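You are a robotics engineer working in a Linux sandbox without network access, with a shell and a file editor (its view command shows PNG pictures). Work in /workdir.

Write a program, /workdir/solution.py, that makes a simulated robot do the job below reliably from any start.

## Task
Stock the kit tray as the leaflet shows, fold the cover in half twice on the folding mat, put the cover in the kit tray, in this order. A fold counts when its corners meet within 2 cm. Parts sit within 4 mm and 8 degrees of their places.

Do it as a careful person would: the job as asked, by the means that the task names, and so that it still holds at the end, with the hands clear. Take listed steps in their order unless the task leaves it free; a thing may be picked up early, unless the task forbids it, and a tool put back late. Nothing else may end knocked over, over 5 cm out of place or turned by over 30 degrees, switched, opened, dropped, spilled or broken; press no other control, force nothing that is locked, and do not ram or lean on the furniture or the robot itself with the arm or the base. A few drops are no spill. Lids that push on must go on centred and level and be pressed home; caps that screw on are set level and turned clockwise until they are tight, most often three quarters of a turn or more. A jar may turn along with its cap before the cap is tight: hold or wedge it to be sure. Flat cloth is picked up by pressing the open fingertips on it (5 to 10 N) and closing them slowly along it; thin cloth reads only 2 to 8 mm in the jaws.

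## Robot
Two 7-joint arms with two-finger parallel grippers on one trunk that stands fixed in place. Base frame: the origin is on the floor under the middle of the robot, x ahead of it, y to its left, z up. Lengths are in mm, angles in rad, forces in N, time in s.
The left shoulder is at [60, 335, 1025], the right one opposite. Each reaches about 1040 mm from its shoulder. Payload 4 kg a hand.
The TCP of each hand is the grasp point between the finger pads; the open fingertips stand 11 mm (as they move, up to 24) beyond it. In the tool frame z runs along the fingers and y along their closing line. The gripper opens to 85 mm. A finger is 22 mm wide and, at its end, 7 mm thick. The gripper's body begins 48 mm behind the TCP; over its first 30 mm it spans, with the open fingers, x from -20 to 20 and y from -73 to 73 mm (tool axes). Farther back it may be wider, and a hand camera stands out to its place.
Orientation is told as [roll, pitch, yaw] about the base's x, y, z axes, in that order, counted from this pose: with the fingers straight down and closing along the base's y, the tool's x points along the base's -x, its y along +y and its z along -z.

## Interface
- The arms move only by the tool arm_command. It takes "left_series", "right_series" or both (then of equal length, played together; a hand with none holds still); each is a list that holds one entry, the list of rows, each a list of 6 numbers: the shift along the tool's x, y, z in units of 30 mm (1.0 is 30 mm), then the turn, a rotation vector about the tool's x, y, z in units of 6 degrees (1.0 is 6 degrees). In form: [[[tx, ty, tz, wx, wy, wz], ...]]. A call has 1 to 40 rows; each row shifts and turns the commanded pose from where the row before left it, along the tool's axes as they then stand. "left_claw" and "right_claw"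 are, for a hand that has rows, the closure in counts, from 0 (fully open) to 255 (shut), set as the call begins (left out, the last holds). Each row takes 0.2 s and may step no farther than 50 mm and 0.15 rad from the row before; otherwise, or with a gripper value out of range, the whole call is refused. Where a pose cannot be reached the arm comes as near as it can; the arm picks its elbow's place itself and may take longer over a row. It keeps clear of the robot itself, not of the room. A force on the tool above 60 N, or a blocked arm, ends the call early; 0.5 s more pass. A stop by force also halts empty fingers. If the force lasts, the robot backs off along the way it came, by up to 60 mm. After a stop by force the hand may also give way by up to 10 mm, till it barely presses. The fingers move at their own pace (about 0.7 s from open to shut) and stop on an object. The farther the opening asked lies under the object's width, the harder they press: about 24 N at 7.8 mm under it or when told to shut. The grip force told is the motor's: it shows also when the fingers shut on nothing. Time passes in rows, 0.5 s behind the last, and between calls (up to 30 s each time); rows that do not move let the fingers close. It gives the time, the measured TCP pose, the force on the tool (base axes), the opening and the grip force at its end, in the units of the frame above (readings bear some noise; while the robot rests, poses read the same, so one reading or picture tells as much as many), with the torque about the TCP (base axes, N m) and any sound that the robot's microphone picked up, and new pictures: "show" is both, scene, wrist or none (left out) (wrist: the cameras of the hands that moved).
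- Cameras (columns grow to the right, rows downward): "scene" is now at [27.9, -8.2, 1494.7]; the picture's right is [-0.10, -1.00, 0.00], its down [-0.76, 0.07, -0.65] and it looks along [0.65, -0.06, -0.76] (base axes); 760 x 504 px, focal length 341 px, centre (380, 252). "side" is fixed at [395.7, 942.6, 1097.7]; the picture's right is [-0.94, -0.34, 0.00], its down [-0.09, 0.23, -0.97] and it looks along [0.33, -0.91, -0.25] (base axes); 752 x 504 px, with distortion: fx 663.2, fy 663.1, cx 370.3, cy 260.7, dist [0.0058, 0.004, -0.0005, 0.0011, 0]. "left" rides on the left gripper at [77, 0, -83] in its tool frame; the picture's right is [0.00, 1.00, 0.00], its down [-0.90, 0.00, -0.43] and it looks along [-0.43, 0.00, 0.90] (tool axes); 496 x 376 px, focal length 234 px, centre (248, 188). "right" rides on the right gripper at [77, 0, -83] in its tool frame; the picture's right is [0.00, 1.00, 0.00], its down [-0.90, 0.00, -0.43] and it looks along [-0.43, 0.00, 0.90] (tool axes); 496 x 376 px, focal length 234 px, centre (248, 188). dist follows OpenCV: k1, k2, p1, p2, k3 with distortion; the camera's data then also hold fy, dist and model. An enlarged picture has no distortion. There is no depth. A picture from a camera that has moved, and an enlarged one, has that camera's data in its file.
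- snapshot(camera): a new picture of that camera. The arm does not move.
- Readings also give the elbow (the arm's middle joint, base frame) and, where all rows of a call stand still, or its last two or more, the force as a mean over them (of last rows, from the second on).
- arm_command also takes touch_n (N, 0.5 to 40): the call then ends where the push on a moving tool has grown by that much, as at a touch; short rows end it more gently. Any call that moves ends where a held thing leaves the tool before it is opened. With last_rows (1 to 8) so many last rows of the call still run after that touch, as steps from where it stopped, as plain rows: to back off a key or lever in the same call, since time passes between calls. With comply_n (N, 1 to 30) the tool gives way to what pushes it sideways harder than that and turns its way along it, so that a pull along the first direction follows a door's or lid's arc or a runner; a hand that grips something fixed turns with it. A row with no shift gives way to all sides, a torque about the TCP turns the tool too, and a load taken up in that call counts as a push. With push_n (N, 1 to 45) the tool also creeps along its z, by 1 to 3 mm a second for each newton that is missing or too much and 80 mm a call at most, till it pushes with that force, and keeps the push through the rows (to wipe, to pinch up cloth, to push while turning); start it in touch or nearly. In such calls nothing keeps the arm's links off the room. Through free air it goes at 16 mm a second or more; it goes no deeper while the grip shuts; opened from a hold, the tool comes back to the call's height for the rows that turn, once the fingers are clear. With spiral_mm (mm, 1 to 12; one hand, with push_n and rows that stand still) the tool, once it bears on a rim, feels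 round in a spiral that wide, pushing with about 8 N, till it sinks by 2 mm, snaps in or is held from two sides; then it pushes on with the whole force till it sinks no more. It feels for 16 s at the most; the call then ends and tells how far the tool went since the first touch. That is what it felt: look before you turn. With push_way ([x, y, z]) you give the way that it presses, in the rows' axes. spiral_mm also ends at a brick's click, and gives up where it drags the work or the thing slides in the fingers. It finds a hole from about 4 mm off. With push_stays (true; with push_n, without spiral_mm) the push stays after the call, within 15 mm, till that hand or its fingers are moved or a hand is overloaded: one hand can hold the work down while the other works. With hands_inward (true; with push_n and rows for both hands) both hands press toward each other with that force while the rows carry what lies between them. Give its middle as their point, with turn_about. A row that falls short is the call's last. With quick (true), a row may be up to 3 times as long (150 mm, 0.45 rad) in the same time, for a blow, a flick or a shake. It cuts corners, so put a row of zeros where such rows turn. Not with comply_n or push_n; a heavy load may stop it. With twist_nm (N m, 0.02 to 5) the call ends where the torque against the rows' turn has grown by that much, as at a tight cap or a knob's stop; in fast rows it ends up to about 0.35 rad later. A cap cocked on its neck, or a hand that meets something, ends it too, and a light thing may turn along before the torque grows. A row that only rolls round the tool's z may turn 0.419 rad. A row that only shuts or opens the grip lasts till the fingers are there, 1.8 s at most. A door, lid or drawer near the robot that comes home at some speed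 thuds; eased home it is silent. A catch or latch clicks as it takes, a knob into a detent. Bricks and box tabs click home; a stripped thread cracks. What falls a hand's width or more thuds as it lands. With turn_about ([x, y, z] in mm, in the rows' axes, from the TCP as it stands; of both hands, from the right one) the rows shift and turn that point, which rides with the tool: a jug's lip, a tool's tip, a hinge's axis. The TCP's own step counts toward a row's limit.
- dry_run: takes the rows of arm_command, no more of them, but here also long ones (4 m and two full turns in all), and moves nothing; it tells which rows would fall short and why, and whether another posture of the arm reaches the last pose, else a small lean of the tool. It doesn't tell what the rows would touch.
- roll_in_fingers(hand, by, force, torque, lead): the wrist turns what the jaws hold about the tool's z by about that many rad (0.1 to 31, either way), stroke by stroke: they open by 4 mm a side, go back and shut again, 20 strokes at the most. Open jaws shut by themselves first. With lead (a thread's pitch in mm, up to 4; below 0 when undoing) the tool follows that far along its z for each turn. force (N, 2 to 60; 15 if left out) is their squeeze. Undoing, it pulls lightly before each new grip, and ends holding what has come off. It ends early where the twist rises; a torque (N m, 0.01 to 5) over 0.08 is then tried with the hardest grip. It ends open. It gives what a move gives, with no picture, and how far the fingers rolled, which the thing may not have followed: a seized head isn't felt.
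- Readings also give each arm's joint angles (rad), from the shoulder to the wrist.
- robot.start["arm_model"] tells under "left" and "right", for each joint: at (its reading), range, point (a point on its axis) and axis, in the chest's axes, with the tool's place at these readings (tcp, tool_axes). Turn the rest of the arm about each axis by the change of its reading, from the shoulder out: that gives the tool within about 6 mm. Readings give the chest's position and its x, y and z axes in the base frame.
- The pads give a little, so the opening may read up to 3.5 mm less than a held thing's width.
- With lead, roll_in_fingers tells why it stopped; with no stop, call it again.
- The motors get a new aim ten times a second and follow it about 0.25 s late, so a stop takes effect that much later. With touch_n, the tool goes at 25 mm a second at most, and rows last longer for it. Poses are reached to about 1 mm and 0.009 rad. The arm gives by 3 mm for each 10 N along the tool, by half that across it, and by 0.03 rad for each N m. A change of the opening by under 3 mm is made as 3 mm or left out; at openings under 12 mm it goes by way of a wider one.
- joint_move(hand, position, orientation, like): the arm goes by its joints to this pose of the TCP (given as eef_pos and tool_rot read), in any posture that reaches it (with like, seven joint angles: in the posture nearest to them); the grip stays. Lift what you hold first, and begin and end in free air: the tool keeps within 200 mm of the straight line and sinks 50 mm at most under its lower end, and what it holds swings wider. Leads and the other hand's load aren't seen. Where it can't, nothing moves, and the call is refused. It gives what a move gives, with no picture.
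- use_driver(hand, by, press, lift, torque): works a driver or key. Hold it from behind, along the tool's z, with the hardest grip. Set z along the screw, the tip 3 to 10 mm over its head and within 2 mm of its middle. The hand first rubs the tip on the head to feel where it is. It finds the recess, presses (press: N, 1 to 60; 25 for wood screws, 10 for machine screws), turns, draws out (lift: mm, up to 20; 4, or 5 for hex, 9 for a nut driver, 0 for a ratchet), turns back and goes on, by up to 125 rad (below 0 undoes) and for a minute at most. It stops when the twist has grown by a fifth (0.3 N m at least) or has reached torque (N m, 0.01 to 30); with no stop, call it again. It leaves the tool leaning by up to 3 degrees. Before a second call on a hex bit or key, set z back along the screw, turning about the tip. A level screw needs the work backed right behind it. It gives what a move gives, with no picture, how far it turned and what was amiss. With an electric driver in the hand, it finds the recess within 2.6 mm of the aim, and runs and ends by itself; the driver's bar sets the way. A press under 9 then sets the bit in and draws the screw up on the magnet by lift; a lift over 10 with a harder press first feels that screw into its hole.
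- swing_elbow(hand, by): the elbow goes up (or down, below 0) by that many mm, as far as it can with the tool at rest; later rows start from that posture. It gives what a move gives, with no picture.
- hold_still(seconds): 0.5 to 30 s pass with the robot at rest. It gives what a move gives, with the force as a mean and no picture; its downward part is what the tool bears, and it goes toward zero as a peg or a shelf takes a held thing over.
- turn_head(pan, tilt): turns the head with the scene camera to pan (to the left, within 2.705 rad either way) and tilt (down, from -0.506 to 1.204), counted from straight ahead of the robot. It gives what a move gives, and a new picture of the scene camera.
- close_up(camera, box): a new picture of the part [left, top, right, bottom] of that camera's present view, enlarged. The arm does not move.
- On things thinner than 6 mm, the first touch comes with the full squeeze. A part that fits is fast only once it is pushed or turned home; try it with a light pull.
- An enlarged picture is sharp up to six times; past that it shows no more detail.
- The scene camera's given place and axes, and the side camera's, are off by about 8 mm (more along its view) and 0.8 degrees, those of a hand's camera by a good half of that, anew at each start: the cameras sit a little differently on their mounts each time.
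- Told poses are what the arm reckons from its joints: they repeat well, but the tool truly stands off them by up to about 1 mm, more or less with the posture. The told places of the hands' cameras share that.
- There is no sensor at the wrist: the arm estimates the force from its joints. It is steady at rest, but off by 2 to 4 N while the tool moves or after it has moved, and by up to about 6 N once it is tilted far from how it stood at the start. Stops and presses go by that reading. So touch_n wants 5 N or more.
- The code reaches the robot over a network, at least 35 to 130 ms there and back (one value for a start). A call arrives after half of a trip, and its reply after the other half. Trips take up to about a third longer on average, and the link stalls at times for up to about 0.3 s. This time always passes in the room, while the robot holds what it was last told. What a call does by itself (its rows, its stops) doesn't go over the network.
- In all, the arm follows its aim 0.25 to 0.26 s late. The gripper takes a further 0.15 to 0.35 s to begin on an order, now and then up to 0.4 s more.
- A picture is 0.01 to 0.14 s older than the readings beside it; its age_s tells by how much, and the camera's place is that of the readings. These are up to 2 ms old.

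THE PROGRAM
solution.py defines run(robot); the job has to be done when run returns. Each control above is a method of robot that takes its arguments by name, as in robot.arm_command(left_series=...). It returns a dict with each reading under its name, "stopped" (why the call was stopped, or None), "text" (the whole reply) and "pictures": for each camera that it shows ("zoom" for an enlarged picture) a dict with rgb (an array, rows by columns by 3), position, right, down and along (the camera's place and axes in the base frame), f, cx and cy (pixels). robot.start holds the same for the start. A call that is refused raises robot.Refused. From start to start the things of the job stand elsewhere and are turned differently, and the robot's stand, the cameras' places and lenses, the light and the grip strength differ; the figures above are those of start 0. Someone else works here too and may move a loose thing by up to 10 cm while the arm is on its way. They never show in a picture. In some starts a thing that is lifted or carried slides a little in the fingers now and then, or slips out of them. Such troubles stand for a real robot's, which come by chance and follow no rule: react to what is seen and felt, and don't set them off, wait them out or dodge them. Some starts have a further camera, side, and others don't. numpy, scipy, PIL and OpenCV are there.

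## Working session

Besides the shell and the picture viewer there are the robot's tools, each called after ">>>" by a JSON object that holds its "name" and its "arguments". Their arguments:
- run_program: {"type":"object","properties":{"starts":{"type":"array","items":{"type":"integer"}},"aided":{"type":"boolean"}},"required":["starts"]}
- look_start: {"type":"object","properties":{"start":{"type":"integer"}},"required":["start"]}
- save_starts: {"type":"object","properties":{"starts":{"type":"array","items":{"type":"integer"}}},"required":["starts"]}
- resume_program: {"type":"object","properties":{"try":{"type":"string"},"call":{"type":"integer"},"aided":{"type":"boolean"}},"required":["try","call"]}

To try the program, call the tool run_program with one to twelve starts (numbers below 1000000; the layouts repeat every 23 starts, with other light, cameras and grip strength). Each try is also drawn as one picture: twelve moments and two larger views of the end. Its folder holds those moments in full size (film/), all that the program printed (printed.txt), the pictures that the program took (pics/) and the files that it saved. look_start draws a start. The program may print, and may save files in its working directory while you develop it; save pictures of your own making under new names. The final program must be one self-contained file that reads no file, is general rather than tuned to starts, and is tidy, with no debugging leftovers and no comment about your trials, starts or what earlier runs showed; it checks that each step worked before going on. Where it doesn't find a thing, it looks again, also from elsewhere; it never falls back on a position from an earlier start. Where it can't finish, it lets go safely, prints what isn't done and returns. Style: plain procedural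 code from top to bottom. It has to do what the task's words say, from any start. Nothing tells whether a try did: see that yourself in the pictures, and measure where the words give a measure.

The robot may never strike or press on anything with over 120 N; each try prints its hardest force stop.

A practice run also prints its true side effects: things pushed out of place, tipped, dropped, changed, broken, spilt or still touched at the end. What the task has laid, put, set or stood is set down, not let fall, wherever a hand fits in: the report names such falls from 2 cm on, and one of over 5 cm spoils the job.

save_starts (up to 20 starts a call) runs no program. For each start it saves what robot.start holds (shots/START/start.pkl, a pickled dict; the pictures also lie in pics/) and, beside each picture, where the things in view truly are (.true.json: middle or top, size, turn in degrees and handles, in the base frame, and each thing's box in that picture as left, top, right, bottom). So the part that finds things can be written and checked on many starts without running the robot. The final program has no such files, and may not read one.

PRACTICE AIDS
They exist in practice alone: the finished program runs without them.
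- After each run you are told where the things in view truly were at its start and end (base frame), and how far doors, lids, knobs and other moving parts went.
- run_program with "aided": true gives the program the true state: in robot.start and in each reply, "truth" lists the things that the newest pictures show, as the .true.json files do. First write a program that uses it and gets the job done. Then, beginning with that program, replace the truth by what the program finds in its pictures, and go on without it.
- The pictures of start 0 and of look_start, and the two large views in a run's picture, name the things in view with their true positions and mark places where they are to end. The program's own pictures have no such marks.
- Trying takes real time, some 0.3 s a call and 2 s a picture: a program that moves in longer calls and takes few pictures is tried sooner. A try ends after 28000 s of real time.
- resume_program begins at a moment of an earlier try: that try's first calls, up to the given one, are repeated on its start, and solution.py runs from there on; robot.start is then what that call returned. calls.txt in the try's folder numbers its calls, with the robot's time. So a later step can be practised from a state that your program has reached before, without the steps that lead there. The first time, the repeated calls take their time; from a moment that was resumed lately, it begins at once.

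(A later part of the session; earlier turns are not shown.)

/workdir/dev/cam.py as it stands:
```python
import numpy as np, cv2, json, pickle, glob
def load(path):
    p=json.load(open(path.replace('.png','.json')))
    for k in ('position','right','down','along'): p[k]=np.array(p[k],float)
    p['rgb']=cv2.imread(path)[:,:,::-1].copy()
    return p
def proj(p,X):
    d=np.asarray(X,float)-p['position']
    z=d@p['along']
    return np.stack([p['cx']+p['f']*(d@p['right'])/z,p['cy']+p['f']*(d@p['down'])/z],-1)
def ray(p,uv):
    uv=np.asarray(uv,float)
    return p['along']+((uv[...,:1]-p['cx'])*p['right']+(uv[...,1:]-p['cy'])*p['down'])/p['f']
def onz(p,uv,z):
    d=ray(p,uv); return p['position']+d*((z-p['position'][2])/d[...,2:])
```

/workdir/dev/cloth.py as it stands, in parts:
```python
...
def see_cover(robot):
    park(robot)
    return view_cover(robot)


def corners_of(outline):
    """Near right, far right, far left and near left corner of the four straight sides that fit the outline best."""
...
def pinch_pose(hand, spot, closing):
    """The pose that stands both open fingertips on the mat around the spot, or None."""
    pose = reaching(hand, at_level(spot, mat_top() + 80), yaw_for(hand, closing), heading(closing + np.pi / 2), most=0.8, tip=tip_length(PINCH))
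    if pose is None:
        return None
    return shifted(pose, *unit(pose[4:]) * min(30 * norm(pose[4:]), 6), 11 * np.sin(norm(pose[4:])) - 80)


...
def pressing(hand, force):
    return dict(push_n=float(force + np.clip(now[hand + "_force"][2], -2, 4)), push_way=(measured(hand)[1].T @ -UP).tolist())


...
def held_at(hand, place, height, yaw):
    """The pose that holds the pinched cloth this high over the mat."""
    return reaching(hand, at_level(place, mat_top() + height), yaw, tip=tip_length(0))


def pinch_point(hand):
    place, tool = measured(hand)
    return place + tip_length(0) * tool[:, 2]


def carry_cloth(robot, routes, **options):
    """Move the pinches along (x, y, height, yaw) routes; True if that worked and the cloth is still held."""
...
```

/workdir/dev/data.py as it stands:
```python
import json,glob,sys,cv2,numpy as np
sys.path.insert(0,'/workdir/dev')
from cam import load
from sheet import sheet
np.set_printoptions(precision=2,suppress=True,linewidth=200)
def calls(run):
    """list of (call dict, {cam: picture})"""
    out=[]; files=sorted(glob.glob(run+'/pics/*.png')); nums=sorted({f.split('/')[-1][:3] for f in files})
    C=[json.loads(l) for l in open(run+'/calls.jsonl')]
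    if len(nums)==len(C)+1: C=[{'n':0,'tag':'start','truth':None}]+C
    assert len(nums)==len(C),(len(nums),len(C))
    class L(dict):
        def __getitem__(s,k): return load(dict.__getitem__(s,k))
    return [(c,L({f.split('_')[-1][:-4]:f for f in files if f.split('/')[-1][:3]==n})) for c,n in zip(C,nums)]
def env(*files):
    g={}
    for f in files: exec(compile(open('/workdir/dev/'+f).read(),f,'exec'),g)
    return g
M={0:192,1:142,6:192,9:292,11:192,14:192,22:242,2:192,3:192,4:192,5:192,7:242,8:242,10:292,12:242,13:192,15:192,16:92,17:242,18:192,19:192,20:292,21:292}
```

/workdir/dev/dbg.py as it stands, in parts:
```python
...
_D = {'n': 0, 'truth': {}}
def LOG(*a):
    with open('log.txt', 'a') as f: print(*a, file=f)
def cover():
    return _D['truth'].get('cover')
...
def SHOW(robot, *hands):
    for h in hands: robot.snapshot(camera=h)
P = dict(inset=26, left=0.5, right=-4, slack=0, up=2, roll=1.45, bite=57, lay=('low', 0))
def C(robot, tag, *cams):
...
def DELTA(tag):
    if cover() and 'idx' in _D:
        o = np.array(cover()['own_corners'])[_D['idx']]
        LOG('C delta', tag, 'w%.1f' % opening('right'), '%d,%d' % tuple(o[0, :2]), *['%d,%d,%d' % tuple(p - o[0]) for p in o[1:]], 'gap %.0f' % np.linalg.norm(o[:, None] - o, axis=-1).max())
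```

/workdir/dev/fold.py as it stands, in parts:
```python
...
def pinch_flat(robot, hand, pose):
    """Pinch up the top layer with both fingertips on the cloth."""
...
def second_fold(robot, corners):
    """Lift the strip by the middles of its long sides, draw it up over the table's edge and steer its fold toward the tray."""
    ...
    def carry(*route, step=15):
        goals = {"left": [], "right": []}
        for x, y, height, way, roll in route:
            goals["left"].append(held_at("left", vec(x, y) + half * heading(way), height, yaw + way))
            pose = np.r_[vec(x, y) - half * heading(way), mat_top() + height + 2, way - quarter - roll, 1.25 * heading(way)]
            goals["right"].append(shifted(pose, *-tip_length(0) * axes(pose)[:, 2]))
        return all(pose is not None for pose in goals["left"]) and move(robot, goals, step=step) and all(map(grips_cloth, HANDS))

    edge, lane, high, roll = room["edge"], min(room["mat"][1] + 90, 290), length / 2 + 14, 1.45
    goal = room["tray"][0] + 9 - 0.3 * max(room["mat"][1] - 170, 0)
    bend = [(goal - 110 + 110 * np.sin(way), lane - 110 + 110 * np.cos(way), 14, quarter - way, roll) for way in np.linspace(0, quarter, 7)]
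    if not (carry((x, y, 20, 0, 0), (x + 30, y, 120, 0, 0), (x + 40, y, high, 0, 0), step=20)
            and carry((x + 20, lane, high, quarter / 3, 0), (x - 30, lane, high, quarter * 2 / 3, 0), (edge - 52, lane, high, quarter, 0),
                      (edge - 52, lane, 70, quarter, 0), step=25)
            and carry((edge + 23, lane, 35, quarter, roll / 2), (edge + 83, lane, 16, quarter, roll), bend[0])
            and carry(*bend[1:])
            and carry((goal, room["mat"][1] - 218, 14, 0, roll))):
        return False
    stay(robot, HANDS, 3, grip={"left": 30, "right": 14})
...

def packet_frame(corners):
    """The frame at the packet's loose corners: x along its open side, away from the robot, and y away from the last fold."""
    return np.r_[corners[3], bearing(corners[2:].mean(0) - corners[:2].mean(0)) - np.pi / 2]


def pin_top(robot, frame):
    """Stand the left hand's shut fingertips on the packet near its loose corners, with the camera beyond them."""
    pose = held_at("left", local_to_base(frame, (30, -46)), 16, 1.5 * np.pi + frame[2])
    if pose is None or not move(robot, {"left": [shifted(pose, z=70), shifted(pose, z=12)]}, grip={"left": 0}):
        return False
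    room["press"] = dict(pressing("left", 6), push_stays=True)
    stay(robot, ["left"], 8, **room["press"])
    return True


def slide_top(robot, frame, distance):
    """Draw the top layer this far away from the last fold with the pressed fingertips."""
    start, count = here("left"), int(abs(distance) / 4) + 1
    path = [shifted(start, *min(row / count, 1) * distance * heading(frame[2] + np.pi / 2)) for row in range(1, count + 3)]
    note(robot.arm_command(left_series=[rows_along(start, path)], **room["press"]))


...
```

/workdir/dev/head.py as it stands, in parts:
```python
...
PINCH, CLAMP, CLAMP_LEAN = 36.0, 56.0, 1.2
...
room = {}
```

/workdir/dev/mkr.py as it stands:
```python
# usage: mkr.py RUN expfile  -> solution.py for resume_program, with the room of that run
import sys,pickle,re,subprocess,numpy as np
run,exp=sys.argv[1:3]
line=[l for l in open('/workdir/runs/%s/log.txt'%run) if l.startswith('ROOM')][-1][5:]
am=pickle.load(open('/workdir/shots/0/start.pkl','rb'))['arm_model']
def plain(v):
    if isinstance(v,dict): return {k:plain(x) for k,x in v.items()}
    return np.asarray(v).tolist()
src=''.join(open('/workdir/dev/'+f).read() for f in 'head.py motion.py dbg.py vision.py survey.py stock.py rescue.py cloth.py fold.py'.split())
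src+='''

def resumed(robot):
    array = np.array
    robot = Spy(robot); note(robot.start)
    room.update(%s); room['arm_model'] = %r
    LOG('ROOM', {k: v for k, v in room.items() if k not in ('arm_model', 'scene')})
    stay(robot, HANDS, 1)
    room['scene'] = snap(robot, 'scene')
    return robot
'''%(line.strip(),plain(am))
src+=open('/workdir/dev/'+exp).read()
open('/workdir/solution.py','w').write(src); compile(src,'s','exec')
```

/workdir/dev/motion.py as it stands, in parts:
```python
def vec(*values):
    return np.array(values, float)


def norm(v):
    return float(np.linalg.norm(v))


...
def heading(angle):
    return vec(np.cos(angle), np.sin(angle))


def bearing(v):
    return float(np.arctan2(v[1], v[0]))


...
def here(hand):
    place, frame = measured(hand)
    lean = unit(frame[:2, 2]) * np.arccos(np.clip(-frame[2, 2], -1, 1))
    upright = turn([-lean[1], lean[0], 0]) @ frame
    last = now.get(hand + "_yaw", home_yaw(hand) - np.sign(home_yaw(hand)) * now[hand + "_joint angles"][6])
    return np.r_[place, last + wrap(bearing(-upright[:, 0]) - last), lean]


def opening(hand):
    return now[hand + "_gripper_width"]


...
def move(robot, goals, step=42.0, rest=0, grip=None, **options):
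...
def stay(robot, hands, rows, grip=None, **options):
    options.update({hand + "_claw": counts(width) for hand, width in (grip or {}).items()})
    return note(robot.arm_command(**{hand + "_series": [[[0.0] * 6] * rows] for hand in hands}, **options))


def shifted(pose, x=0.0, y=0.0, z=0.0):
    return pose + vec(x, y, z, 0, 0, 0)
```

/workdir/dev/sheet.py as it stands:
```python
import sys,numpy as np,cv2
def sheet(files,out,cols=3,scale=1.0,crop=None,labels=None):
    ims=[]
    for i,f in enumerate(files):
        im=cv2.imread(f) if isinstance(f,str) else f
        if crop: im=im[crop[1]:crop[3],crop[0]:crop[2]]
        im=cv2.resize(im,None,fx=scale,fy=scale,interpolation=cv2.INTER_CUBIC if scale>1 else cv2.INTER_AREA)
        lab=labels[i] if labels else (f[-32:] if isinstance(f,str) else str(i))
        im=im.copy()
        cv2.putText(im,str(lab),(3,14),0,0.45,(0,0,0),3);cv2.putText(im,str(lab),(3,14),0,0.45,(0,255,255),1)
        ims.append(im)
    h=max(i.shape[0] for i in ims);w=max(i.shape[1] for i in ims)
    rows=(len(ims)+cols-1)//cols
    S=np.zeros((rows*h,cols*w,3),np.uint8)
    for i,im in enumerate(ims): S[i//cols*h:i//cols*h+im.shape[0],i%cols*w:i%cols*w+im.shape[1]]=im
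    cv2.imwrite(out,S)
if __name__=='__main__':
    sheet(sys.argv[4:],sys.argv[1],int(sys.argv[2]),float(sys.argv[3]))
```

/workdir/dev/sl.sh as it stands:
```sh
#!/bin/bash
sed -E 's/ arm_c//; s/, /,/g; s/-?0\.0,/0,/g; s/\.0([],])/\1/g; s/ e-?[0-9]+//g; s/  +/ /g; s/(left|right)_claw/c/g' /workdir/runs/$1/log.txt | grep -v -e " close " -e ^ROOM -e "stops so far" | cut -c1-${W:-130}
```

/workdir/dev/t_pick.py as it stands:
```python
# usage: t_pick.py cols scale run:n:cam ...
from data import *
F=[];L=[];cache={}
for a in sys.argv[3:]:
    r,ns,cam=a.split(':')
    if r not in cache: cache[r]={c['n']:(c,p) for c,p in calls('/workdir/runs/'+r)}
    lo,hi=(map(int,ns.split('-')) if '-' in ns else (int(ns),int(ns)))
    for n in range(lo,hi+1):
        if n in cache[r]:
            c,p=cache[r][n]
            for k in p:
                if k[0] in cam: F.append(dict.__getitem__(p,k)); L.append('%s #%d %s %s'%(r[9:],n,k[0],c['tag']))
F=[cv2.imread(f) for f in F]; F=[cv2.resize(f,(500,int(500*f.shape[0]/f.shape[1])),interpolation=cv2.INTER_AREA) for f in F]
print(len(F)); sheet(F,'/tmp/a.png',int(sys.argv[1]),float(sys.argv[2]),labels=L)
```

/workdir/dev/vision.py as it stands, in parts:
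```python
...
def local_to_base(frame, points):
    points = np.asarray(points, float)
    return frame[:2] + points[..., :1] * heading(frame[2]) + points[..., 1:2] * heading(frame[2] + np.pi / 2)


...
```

```bash
cd /workdir; cp dev/fold.py dev/fold_047.py; python - <<'E'
s=open('dev/fold.py').read()
old=s[s.index("    bend = [(goal - 110"):s.index("def packet_frame")]
new='''    swing, drop, lag = P['turn']
    bend = towed([(edge + 190, lane), (goal + swing, lane - drop), (goal, room["mat"][1] - 218)], lag)
    LOG('C bend', bend[-1])
    if not (carry((x, y, 20, 0, 0), (x + 30, y, 120, 0, 0), (x + 40, y, high, 0, 0), step=20)
            and carry((x + 20, lane, high, quarter / 3, 0), (x - 30, lane, high, quarter * 2 / 3, 0), (edge - 52, lane, high, quarter, 0),
                      (edge - 52, lane, 70, quarter, 0), step=25)
            and carry((edge + 23, lane, 35, quarter, roll / 2), (edge + 83, lane, 16, quarter, roll), (edge + 190, lane, 14, quarter, roll)) and C(robot, 'on', 'left')
            and carry(*[(x, y, 14, way + quarter, roll) for x, y, way in bend]) and C(robot, 'laid')):
        return False
    stay(robot, ["left"], 3, grip={"left": 30})
    move(robot, {"left": [shifted(here("left"), z=25), shifted(here("left"), z=100)]}, step=12)
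    frame = np.r_[local_to_base(np.r_[pinch_point("right")[:2], bend[-1][2] + quarter], (-15, 195)), bend[-1][2] + quarter]
    if P.get('smooth') and pin_top(robot, frame, P['smooth'][0]):
        SHOW(robot, 'left'); DELTA('pinned')
        for stroke in range(P['smooth'][1]):
            slide_top(robot, frame, 8); SHOW(robot, 'left'); DELTA('stroke')
        carry_cloth(robot, {"left": [(*pinch_point("left")[:2], 120, here("left")[3])]}, step=20); SHOW(robot, 'left'); DELTA('unpinned')
    stay(robot, ["right"], 3, grip={"right": 14})
    move(robot, {"right": [shifted(here("right"), *-30 * heading(frame[2]), 10), shifted(here("right"), *-60 * heading(frame[2]), 100)]}, step=12)
    return True


def towed(points, lag):
    """Places along the points, each with the bearing that a thing takes when it trails this far behind."""
    way, places = 0.0, []
    for start, end in zip(np.array(points), np.array(points[1:])):
        count = int(norm(end - start) / 14) + 1
        for place in np.linspace(start, end, count + 1)[1:]:
            way += np.sin(bearing(end - start) - way) * norm(end - start) / count / lag
            places.append((*place, way))
    return places


'''
s=s.replace(old,new)
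old=s[s.index("def pin_top"):s.index("def slide_top")]
new='''def pin_top(robot, frame, force=6):
    """Stand the left hand's shut fingertips on the packet near its loose corners, with the camera beyond them."""
    pose = held_at("left", local_to_base(frame, (30, -46)), 12, 1.5 * np.pi + frame[2])
    if pose is None or not move(robot, {"left": [shifted(pose, z=70), shifted(pose, z=15), pose]}, grip={"left": 0}, rest=1):
        return False
    room["press"] = dict(pressing("left", force), push_stays=True)
    stay(robot, ["left"], 7, **room["press"])
    return True


'''
s=s.replace(old,new)
open('dev/fold.py','w').write(s)
E
cat > dev/x21.py <<'E'


def top_pull(robot, frame, spot, closing, pressed):
    o = np.array(cover()['own_corners'])[_D['idx']]
    want = (o[:3, :2].mean(0) - o[3, :2]) if norm(o[:3, :2].mean(0) - o[3, :2]) > 8 else vec(0, 10)
    pose = pinch_pose("left", local_to_base(frame, spot), frame[2] + closing)
    move(robot, {"left": shifted(pose, z=80)}, grip={"left": PINCH})
    pinch_flat(robot, "left", pose); SHOW(robot, 'left'); DELTA('top pinched %.1f want %s' % (opening('left'), want))
    up = shifted(here("left"), z=12)
    move(robot, {"left": up}, step=5, rest=1); SHOW(robot, 'left'); DELTA('top lifted')
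    move(robot, {"left": shifted(up, *want + (0, 5))}, step=5, rest=1); SHOW(robot, 'left'); DELTA('top pulled')
    move(robot, {"left": shifted(here("left"), z=-6)}, step=5, rest=1)
    if pressed:
        press = pressing("left", 4); stay(robot, ["left"], 5, **press); stay(robot, ["left"], 4, grip={"left": PINCH}, **press)
    else:
        stay(robot, ["left"], 3, grip={"left": 30})
    SHOW(robot, 'left'); DELTA('top opened')
    move(robot, {"left": shifted(here("left"), z=90)}, step=15, rest=1); SHOW(robot, 'left'); DELTA('top done')


def run(robot):
    robot = resumed(robot)
    P.update(turn=(50, 60, 120), smooth=(4, 3))
    outline = see_cover(robot); _D['idx'] = IDX; DELTA('strip')
    print(second_fold(robot, corners_of(outline)))
    outline = see_cover(robot); C(robot, 'packet', 'none'); DELTA('packet')
    top_pull(robot, packet_frame(corners_of(outline)), (45, -55), np.pi / 2, False)
    outline = see_cover(robot)
    top_pull(robot, packet_frame(corners_of(outline)), (45, -55), 0, False)
    outline = see_cover(robot)
IDX = [2, 1, 0, 3]
E
python dev/mkr.py 038_start43 x21.py; sed -n 190,197p runs/038_start43/calls.txt | cut -c1-120
```

```text
190 410.1 s arm_command
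191 414.1 s arm_command
192 414.2 s close_up
193 414.3 s close_up
194 414.5 s close_up
195 417.2 s arm_command
196 417.3 s snapshot
197 423.7 s arm_command
```

>>> {"name": "resume_program", "arguments": {"try": "038_start43", "call": 194, "aided": true}}

```text
start 43: the program ran to its end; ended at 560 s after 75 calls; force stops 0; side effects: none; picture: runs/048_start43/film.png
truly, at the start (base frame, mm): thread spool middle [569.0, -408.0, 773.0], turned -30.0 degrees; webbing coil middle [547.0, -51.0, 752.0], turned -69.0 degrees; piping reel middle [668.0, -39.0, 752.0], turned 165.0 degrees; webbing coil middle [703.0, -496.0, 752.0], turned -110.0 degrees; piping reel middle [531.0, -322.0, 752.0], turned 84.0 degrees; tack box middle [530.0, -502.0, 762.0], turned -10.0 degrees; cover middle [678.0, 377.0, 765.0], its own corners [[758.0, 426.0, 743.0], [731.0, 289.0, 743.0], [718.0, 347.0, 799.0], [596.0, 438.0, 743.0]], 24% lying open; folding mat top [718.0, 292.0, 742.0], turned -90.0 degrees; kit tray top [818.0, -248.0, 744.0], turned -90.0 degrees; kit tray middle [778.0, -248.0, 765.0], turned -90.0 degrees
truly, at the end (base frame, mm): thread spool middle [569.0, -408.0, 773.0], turned -30.0 degrees; webbing coil middle [547.0, -51.0, 752.0], turned -69.0 degrees; piping reel middle [649.0, -39.0, 765.0], turned -153.0 degrees; webbing coil middle [703.0, -496.0, 752.0], turned -110.0 degrees; piping reel middle [531.0, -322.0, 752.0], turned 84.0 degrees; tack box middle [530.0, -502.0, 762.0], turned -10.0 degrees; cover middle [728.0, 171.0, 748.0], its own corners [[622.0, 244.0, 747.0], [631.0, 241.0, 745.0], [631.0, 243.0, 743.0], [633.0, 255.0, 758.0]], 26% lying open; folding mat top [718.0, 292.0, 742.0], turned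 -90.0 degrees; kit tray top [818.0, -248.0, 744.0], turned -90.0 degrees; kit tray middle [778.0, -248.0, 765.0], turned -90.0 degrees
True
```

```bash
cd /workdir; grep -E "^C|!" runs/048_start43/log.txt | sed -E 's/^C //; s/, /,/g' | cut -c1-150; cat runs/048_start43/calls.jsonl | python -c "
import sys,json
print([(json.loads(l)['n'],json.loads(l)['cams'][0][0]) for l in sys.stdin])"
```

```text
delta strip w35.6 471,80 14,7,-14 5,417,-8 5,403,7 gap 417
along [504.   288.47] 1.58 [-209.5  208. ]
along [617.65 288.06] 1.58 [-209.  206.]
along [617.65 288.06] 0 [-60.  22.]
bend (np.float64(750.699),np.float64(73.17000000000002),np.float64(-1.4074416342894178))
   ! right hand out of reach,approached as far as the arm can: row 1
on #22 2.3 2.3 [[494,197,753],[491,203,747],[488,204,741],[525,196,756]] [6,9,15,31,35,40]
   ! right hand out of reach,approached as far as the arm can: row 1
laid #25 2.3 2.3 [[627,236,755],[632,240,749],[631,244,743],[632,206,756]] [7,8,14,30,34,40]
delta pinned w2.3 631,244 1,-4,6 -5,-8,11 1,-38,13 gap 40
delta stroke w2.3 631,244 0,-3,5 -6,-6,10 0,-33,14 gap 36
delta stroke w2.9 631,244 0,-3,5 -6,-1,9 1,-29,14 gap 32
delta stroke w2.9 631,244 1,-3,6 -4,-1,12 4,-27,16 gap 32
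delta unpinned w2.3 631,244 1,-3,7 -5,-3,11 2,-33,15 gap 36
packet #43 36.0 36.4 [[626,241,755],[632,241,750],[631,243,743],[632,212,758]] [7,7,13,29,30,34]
delta packet w36.4 631,243 1,-2,7 -5,-2,12 1,-31,15 gap 34
delta top pinched 2.9 want [-2.33 29.67] w36.4 631,243 1,-3,8 -3,-3,15 7,-35,15 gap 39
delta top lifted w36.4 631,243 1,-2,6 -5,1,13 3,-31,16 gap 35
delta top pulled w36.4 631,243 0,-2,4 -8,3,9 3,2,17 gap 17
delta top opened w36.4 631,243 0,-2,2 -8,3,4 1,2,14 gap 14
delta top done w36.4 631,243 0,-2,2 -8,3,4 1,2,14 gap 14
delta top pinched 2.3 want [ 0. 10.] w36.4 631,243 1,-2,6 -6,-2,11 5,-5,18 gap 19
delta top lifted w36.4 631,243 0,-2,3 -8,1,7 2,0,15 gap 15
delta top pulled w36.8 631,243 0,-2,2 -8,1,5 5,15,13 gap 21
delta top opened w36.8 631,243 0,-2,2 -9,1,4 2,12,15 gap 19
delta top done w36.4 631,243 0,-2,2 -9,1,4 2,12,15 gap 19
[(2, 's'), (4, 'z'), (5, 'z'), (7, 'l'), (22, 'l'), (25, 'z'), (30, 'l'), (32, 'l'), (34, 'l'), (36, 'l'), (38, 'l'), (43, 'z'), (48, 'l'), (50, 'l'), (52, 'l'), (55, 'l'), (57, 'l'), (59, 'z'), (64, 'l'), (66, 'l'), (68, 'l'), (71, 'l'), (73, 'l'), (75, 'z')]
```

```bash
cd /workdir/dev; python t_pick.py 4 0.8 048_start43:22:l 048_start43:25:z 048_start43:38:l 048_start43:43:z 048_start43:48:l 048_start43:52:l 048_start43:57:l 048_start43:59:z 048_start43:64:l 048_start43:68:l 048_start43:73:l 048_start43:75:z
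```

```text
12
```

View /tmp/a.png

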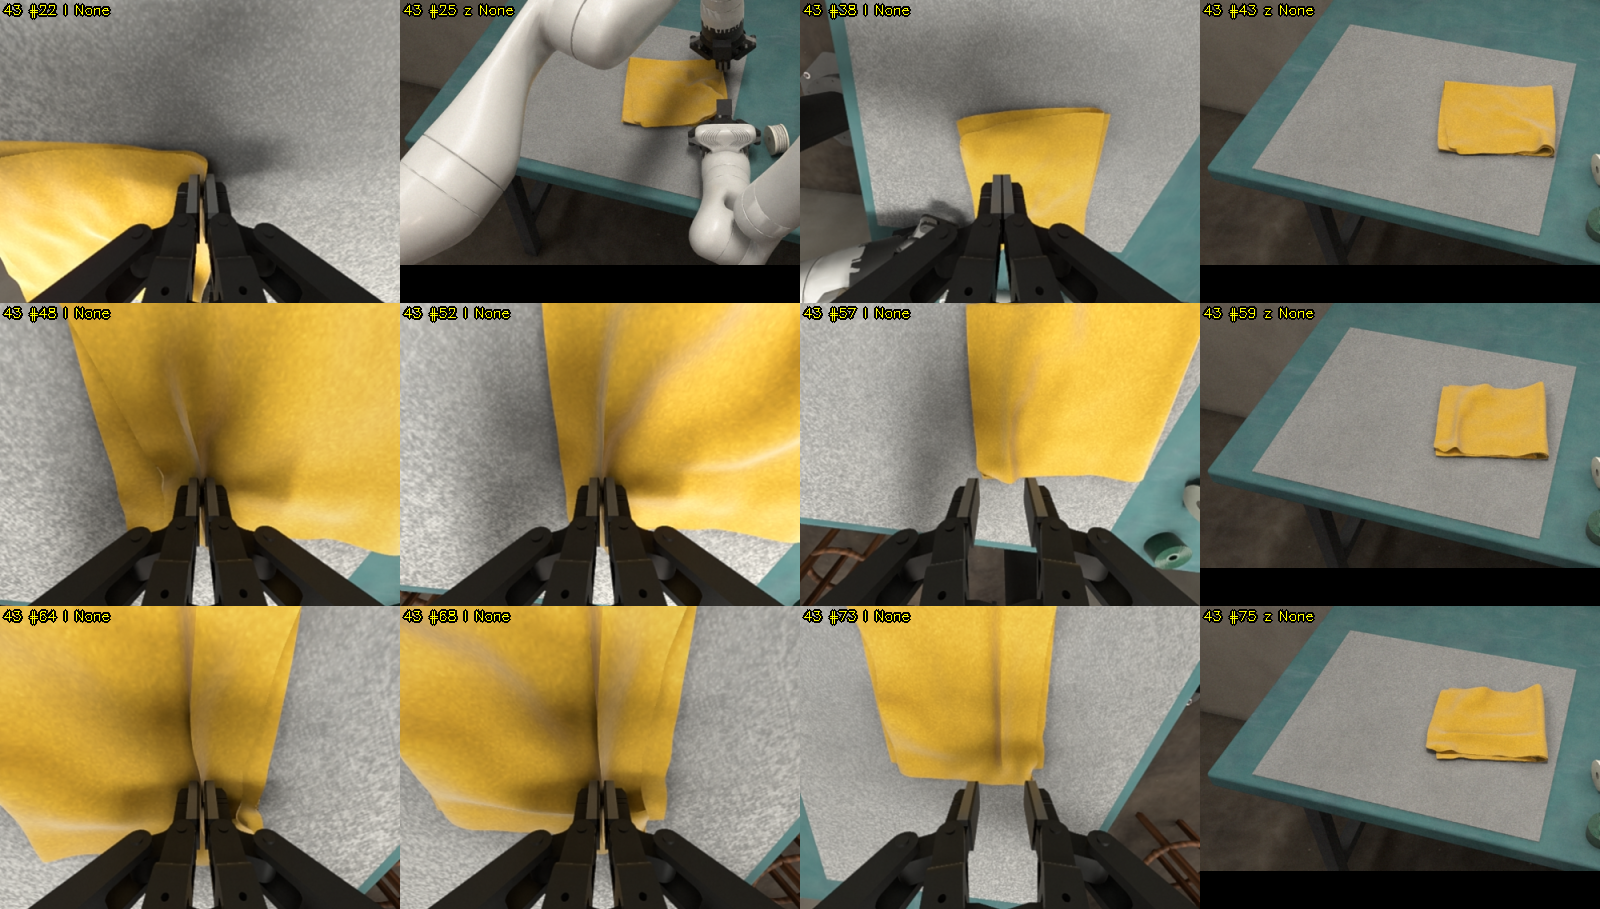

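```bash
cd /workdir; W=170 dev/sl.sh 047_start67 | sed -n '/^C flat/,$p' | grep -v "cover \[" | grep -E "^(C|==|quad)|!" | head -40; W=170 dev/sl.sh 047_start67 | sed -n '/^== fold 2/,/^== spread/p' | grep -v "cover \[" | head -30
```

```text
C flat #489 36.4 36.4 [[834,416,755],[832,10,757],[495,-5,745],[486,412,740]] [337,348,406,417,530,540]
== fold 1
C along [658.17 376.15] 0.03 [-172.5 184. ]
C along [665.74 42.6 ] 0.03 [-175. 180.5]
C strip #507 36.4 36.0 [[491,500,700],[491,85,701],[477,81,696],[484,496,700]] [8,15,411,415,415,419]
C quad [[445,79],[610,90],[610,496],[453,498]] [ -8.42 -7.95 -16.55 4.76] ragged 11.7
== fold 2
C along [470.8 288.88] 1.56 None
C along [584.59 293.79] 1.56 [-209.5 205. ]
C along [584.59 293.79] 0 [-60. 25.]
== spread 0
quad [[446,79],[610,90],[610,496],[451,498]] [-183.2 -7.76 -188.66 4.48] ragged 12.5
 ! stopped in row 10 (right hand): the force on the tool changed by as much as was asked; the commanded pose now lies on the row's line,as far along as the tool got
== spread 1
quad [[659,-2],[837,15],[815,418],[642,418]] [-168.7 -10.72 -175.73 6.6 ] ragged 13.2
 ! stopped in row 7 (right hand): the force on the tool changed by as much as was asked; the commanded pose now lies on the row's line,as far along as the tool got
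== spread 2
quad [[667,0],[853,13],[846,414],[667,416]] [-161.8 -11.99 -168.63 2.24] ragged 6.3
 ! stopped in row 9 (left hand): the force on the tool changed by as much as was asked; the commanded pose now lies on the row's line,as far along as the tool got
== spread 3
quad [[648,0],[833,12],[822,417],[636,422]] [-162.64 -8.86 -161.3 8.1 ] ragged 15.7
 ! stopped in row 7 (right hand): the force on the tool changed by as much as was asked; the commanded pose now lies on the row's line,as far along as the tool got
== spread 4
quad [[502,-1],[849,18],[839,419],[476,411]] [ -0.47 -12.95 14.87 -0.87] ragged 7.0
C flat #601 36.4 36.0 [[486,412,740],[508,-4,741],[845,13,756],[830,420,757]] [337,344,407,416,532,536]
== fold 1
C along [659.86 379.28] 0.04 [-174.5 179.5]
C along [674.7 44.6] 0.04 [-169. 171.5]
C strip #619 36.4 36.0 [[476,495,695],[482,82,720],[497,89,685],[495,502,699]] [20,38,406,413,413,420]
C quad [[448,87],[613,86],[603,499],[445,499]] [ -8.7 -0.74 -16.43 -2.25] ragged 15.4
== fold 2
C along [470.8 293.28] 1.59 None
C along [582.45 292.59] 1.59 [-202. 207.5]
C along [582.45 292.59] 0 [-60. 23.5]
== fold 2
#508 835.3 11 c=147 |l [583.2,292.8,951.6] r[0,-0.01,3.12] F[-0.2,1.4,-0.5] w36.4
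C along [470.8 288.88] 1.56 None
C along [584.59 293.79] 1.56 [-209.5 205. ]
C along [584.59 293.79] 0 [-60. 25.]
#510 836.7 3 c=147 |r [428.5,-297.8,1001.8] r[0,0,3.14] F[0.9,0.6,2.1] w36.0
#511 837.5 1 |r [428.5,-297.9,1001.6] r[0,0,3.13] F[0.1,0,2.6] w36.0
#512 838.4 1 |r [430.1,-300.5,1001] r[0,0,-3.14] F[2.1,-0.5,0.5] w36.0
#513 839.6 3 c=147 |l [583.1,293,951.7] r[0,-0.01,3.13] F[-0.3,1.2,-0.4] w36.4
#514 840.5 1 |l [583,293,951.7] r[0,0,3.12] F[-0.6,1,0] w36.4
#515 843.7 9 |l [429.5,599,1000.4] r[0,0,3.14] F[0.1,0.1,-1.8] w36.4
== spread 0
== fold 2
#620 1057.9 11 c=147 |l [581.5,292.3,953] r[0,-0.01,-3.13] F[0.8,1.7,-0.2] w36.4
C along [470.8 293.28] 1.59 None
C along [582.45 292.59] 1.59 [-202. 207.5]
C along [582.45 292.59] 0 [-60. 23.5]
#622 1059.3 3 c=147 |r [428.9,-299.8,999] r[0,0,3.14] F[0.1,-0.6,0.7] w36.0
#623 1060.3 1 |r [428.9,-299.7,998.9] r[0,0,3.14] F[1.8,-0.9,-0.3] w36.0
#624 1061.1 1 |r [429.9,-300.5,1000.1] r[-0.01,0.01,3.14] F[0.8,-0.4,0.4] w36.0
#625 1062.4 3 c=147 |l [581.5,292.3,952.9] r[0,-0.01,-3.13] F[0.8,1.7,-0.2] w36.4
#626 1063.2 1 |l [581.4,292.4,952.8] r[0,0,-3.13] F[0.3,1.3,-0.4] w36.4
#627 1066.5 9 |l [430.4,600,1001.3] r[0,0,3.14] F[-1,1.4,-0.2] w36.4
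```

```bash
cd /workdir; W=170 dev/sl.sh 047_start65 | sed -n '/^== spread 0/,$p' | grep -E "^(==|quad|tips|width|no reach|C )|!|close" | cut -c1-200 | head -60
```

```text
== spread 0
quad [[516,296],[650,175],[823,256],[604,456]] [-167.15 -223.68 -51.96 -231.62] ragged 42.8
 ! stopped in row 14 (left hand): the force on the tool changed by as much as was asked; the commanded pose now lies on the row's line,as far along as the tool got
width 441.9725661722436
== spread 1
quad [[864,-65],[867,-55],[872,471],[587,236]] [-337.82 113.16 21.24 -4.38] ragged 29.9
tips [([866,-45],1.8),([888,421],2.2),([592,227],0.3)] best 3.5 [array([592.84,227.1 ]),array([866.44,-45.58])]
 ! stopped in row 12 (left hand): the force on the tool changed by as much as was asked; the commanded pose now lies on the row's line,as far along as the tool got
width 373.8485931466822
== spread 2
quad [[552,0],[844,-4],[884,363],[513,332]] [-55.8 -44.13 24.73 -78.22] ragged 55.3
tips [([568,-12],0.7),([899,-10],3.0),([877,363],0.7),([524,331],0.7)] best 4.3 [array([524.19,331.05]),array([568.3 ,-12.36])]
 ! stopped in row 8 (left hand): the force on the tool changed by as much as was asked; the commanded pose now lies on the row's line,as far along as the tool got
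width 313.76189734177956
== spread 3
quad [[870,-44],[898,23],[718,199],[701,187]] [-274.22 -161.79 -327. -126.72] ragged 63.6
== spread 4
quad [[871,-42],[898,23],[718,200],[702,184]] [-276.47 -162. -325.98 -130.55] ragged 63.7
== spread 5
quad [[870,-43],[899,23],[722,193],[699,188]] [-275.46 -168.94 -324.49 -125.32] ragged 62.5
== spread 6
quad [[871,-42],[898,22],[734,182],[695,192]] [-276.78 -184.95 -308.32 -120.1 ] ragged 63.5
== spread 7
quad [[871,-43],[898,22],[719,200],[701,186]] [-276.78 -161.39 -325.2 -127.89] ragged 63.8
== spread 8
quad [[871,-42],[898,23],[717,199],[693,193]] [-276.14 -161.96 -323.19 -118.27] ragged 63.2
C not done the cover could not be spread out
```

```bash
cd /workdir; W=170 dev/sl.sh 047_start67 | sed -n '/^== edge/,/^== spread/p' | grep -v "cover \[" | head -14; W=170 dev/sl.sh 047_start65 | sed -n '/^== spread 3/,/^== spread 5/p' | head -30;  grep -E "close" runs/047_start65/log.txt | tail -8 | cut -c1-80; grep -h "^C edge" runs/04[7]*/log.txt runs/03[68]*/log.txt | awk '{printf "%.1f ", $3}'
```

```text
== edge
#347 492.3 5 c=147 c=147 |l [429.5,599.5,1000.7] r[0,0,-3.14] F[-0.5,1.2,-0.9] w36.0 |r [428.9,-300.2,1001.2] r[0,0.01,3.14] F[0.9,-0.1,0.2] w36.8
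#348 498.8 29 c=87 |r [438,192.3,745.7] r[1.19,0,-1.57] F[2.5,-3,6.1] w55.6
#349 500.4 19 touch_n=5 |r [447.3,192.1,746.3] r[1.19,0,-1.57] F[3.9,-2.8,3.1] w55.6
 ! stopped in row 4 (right hand): the force on the tool changed by as much as was asked; the commanded pose now lies on the row's line,as far along as the tool got
C edge 455.798721205247
#350 506.2 26 |r [432,-299.8,1000.4] r[0,0,-3.14] F[1.3,0.3,0.7] w55.6
== spread 0
== spread 3
#451 647.2 21 c=147 c=147 |l [429.4,599.6,998.6] r[0,0,3.14] F[-0.6,0.7,0.3] w36.5 |r [428.8,-299.8,999.4] r[0,0.01,3.14] F[-1.4,-0.5,1.1] w35.5
 cover [[696,422,748],[574,26,754],[844,-5,768],[1019,306,756]] 0.95 769.0
quad [[870,-44],[898,23],[718,199],[701,187]] [-274.22 -161.79 -327. -126.72] ragged 63.6
#454 651.4 15 c=147 |l [703.7,189.5,854.7] r[0,0,-2.18] F[-1.3,2.1,-1] w36.5
edge left [695.65 194.46] None
#456 652.7 3 c=147 |r [429.8,-299.6,998.4] r[0,0,3.14] F[-0.4,-0.7,2.2] w35.5
#457 653.4 1 |r [429.8,-299.6,998.5] r[0,0,3.14] F[-0.5,-0.7,2.2] w35.5
#458 654.2 1 |r [429.8,-299.6,1001.5] r[0,0,3.14] F[0,-0.9,1.2] w35.5
#459 655.4 3 c=147 |l [703.6,189.7,854.9] r[0,0,-2.18] F[-1.3,2,-0.7] w36.5
#460 656.9 1 |l [703.6,188.4,886.2] r[0,0,-2.18] F[0.9,1.3,0.3] w36.5
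#461 660.1 13 |l [429.1,601,1000.3] r[0,0,3.14] F[-1.9,1.5,-0.4] w36.5
== spread 4
#462 661.6 1 c=147 c=147 |l [430.5,599.6,1001.1] r[0,0,3.14] F[-1.8,1.4,-0.3] w36.5 |r [430.1,-299.7,999.9] r[0,0,3.14] F[0.9,0.5,-0.2] w35.5
quad [[871,-42],[898,23],[718,200],[702,184]] [-276.47 -162. -325.98 -130.55] ragged 63.7
#465 665.9 15 c=147 |l [704.8,185.1,852.7] r[-0.01,0,-1.94] F[-1.5,0.9,-0.2] w36.5
edge left [695.89 186.96] None
#467 667.2 3 c=147 |r [430.1,-299.8,999.8] r[0,0,3.14] F[1,0.4,0.2] w35.5
#468 668.0 1 |r [430.1,-299.8,999.8] r[0,0,3.14] F[0.8,0.3,0.3] w35.5
#469 668.7 1 |r [430.2,-300.7,999.6] r[0,0,-3.14] F[0.8,0.5,0.5] w35.5
#470 669.9 3 c=147 |l [704.7,185.4,852.8] r[-0.01,0,-1.94] F[-1.6,0.9,-0.1] w36.5
#471 670.7 1 |l [704.7,185.9,885.7] r[0,0,-1.94] F[0,1.6,-0.2] w36.5
#472 673.9 13 |l [428.8,598.1,1001.7] r[0,0,-3.14] F[-0.9,1.3,-1.1] w36.5
== spread 5
#474  close camera=scene box=[231, 192, 442, 325]
#475  close camera=scene box=[115, 161, 539, 421]
#485  close camera=scene box=[231, 192, 442, 325]
#486  close camera=scene box=[115, 161, 539, 421]
#496  close camera=scene box=[231, 192, 442, 325]
#497  close camera=scene box=[115, 161, 539, 421]
#507  close camera=scene box=[231, 192, 442, 325]
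#508  close camera=scene box=[115, 161, 539, 421]
489.0 488.4 488.7 489.1 455.8 488.3 489.1 488.6 489.7 489.5 489.9 489.2 489.0 489.4 490.1 489.2 490.0 489.2 489.2 490.2 
```

```bash
cd /workdir/dev; python t_pick.py 3 1.0 047_start65:474-475:z 047_start65:455:l; grep -h ^ROOM ../runs/047_start65/log.txt | tail -1 | cut -c1-900
```

```text
3
ROOM {'wall': -665.0, 'stocked': [('spool', 108.0, 0.0), ('coil', 36.0, 0.0), ('reel', -36.0, 0.0), ('coil', 36.0, 24.0), ('reel', -36.0, 25.0)], 'held': None, 'error': {'left': array([-2.95,  2.6 ,  6.44, -1.47,  0.56, -0.61]), 'right': array([-1.22,  1.82,  7.73, -6.2 ,  2.72, -6.03]), 'scene': array([ 14.76,   5.19,  -3.64,   7.26, -17.69,   9.86])}, 'gain': {'left': array([1.02, 1.  , 1.  ]), 'right': array([0.98, 1.  , 1.04]), 'scene': array([0.99, 1.  , 1.02])}, 'mat': array([718.05, 192.86,   0.  ]), 'tray': array([ 810.15, -457.67,    0.22]), 'table': np.float64(740.1707518256997), 'parts': [('box', array([ 600.55, -541.27,    1.59]))], 'edge': np.float64(488.69872120524695)}
```

View /tmp/a.png

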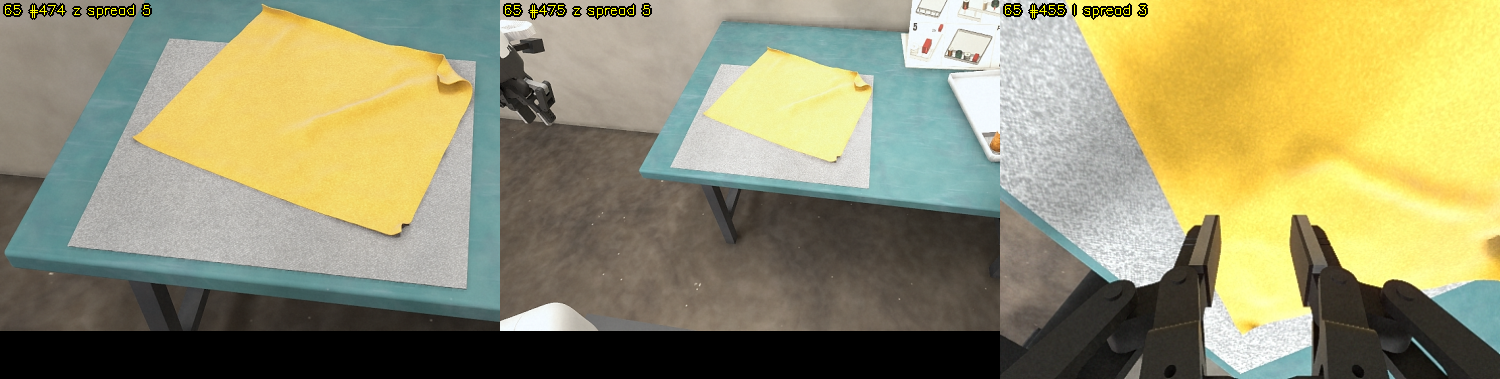

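```bash
cd /workdir/dev; cat data.py | head -50; python - <<'E'
from data import *
cs={c['n']:(c,p) for c,p in calls('/workdir/runs/047_start65')}
f=dict.__getitem__(cs[475][1],'zoom'); im=cv2.imread(f)[...,::-1].astype(float); print(im.shape)
s=im.shape[1]/500
for x,y in ((230,110),(260,80),(300,120),(330,140),(200,150),(360,140),(440,10),(300,250),(490,110)):
    print(x,y,im[int(y*s)-2:int(y*s)+3,int(x*s)-2:int(x*s)+3].reshape(-1,3).mean(0).round())
E
```

```text
import json,glob,sys,cv2,numpy as np
sys.path.insert(0,'/workdir/dev')
from cam import load
from sheet import sheet
np.set_printoptions(precision=2,suppress=True,linewidth=200)
def calls(run):
    """list of (call dict, {cam: picture})"""
    out=[]; files=sorted(glob.glob(run+'/pics/*.png')); nums=sorted({f.split('/')[-1][:3] for f in files})
    C=[json.loads(l) for l in open(run+'/calls.jsonl')]
    if len(nums)==len(C)+1: C=[{'n':0,'tag':'start','truth':None}]+C
    assert len(nums)==len(C),(len(nums),len(C))
    class L(dict):
        def __getitem__(s,k): return load(dict.__getitem__(s,k))
    return [(c,L({f.split('_')[-1][:-4]:f for f in files if f.split('/')[-1][:3]==n})) for c,n in zip(C,nums)]
def env(*files):
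    g={}
    for f in files: exec(compile(open('/workdir/dev/'+f).read(),f,'exec'),g)
    return g
M={0:192,1:142,6:192,9:292,11:192,14:192,22:242,2:192,3:192,4:192,5:192,7:242,8:242,10:292,12:242,13:192,15:192,16:92,17:242,18:192,19:192,20:292,21:292}
(504, 760, 3)
230 110 [244. 244. 163.]
260 80 [243. 243. 164.]
300 120 [245. 246. 166.]
330 140 [243. 247. 169.]
200 150 [212. 211. 208.]
360 140 [227. 227. 224.]
440 10 [238. 239. 232.]
300 250 [82. 73. 65.]
490 110 [243. 249. 254.]
```

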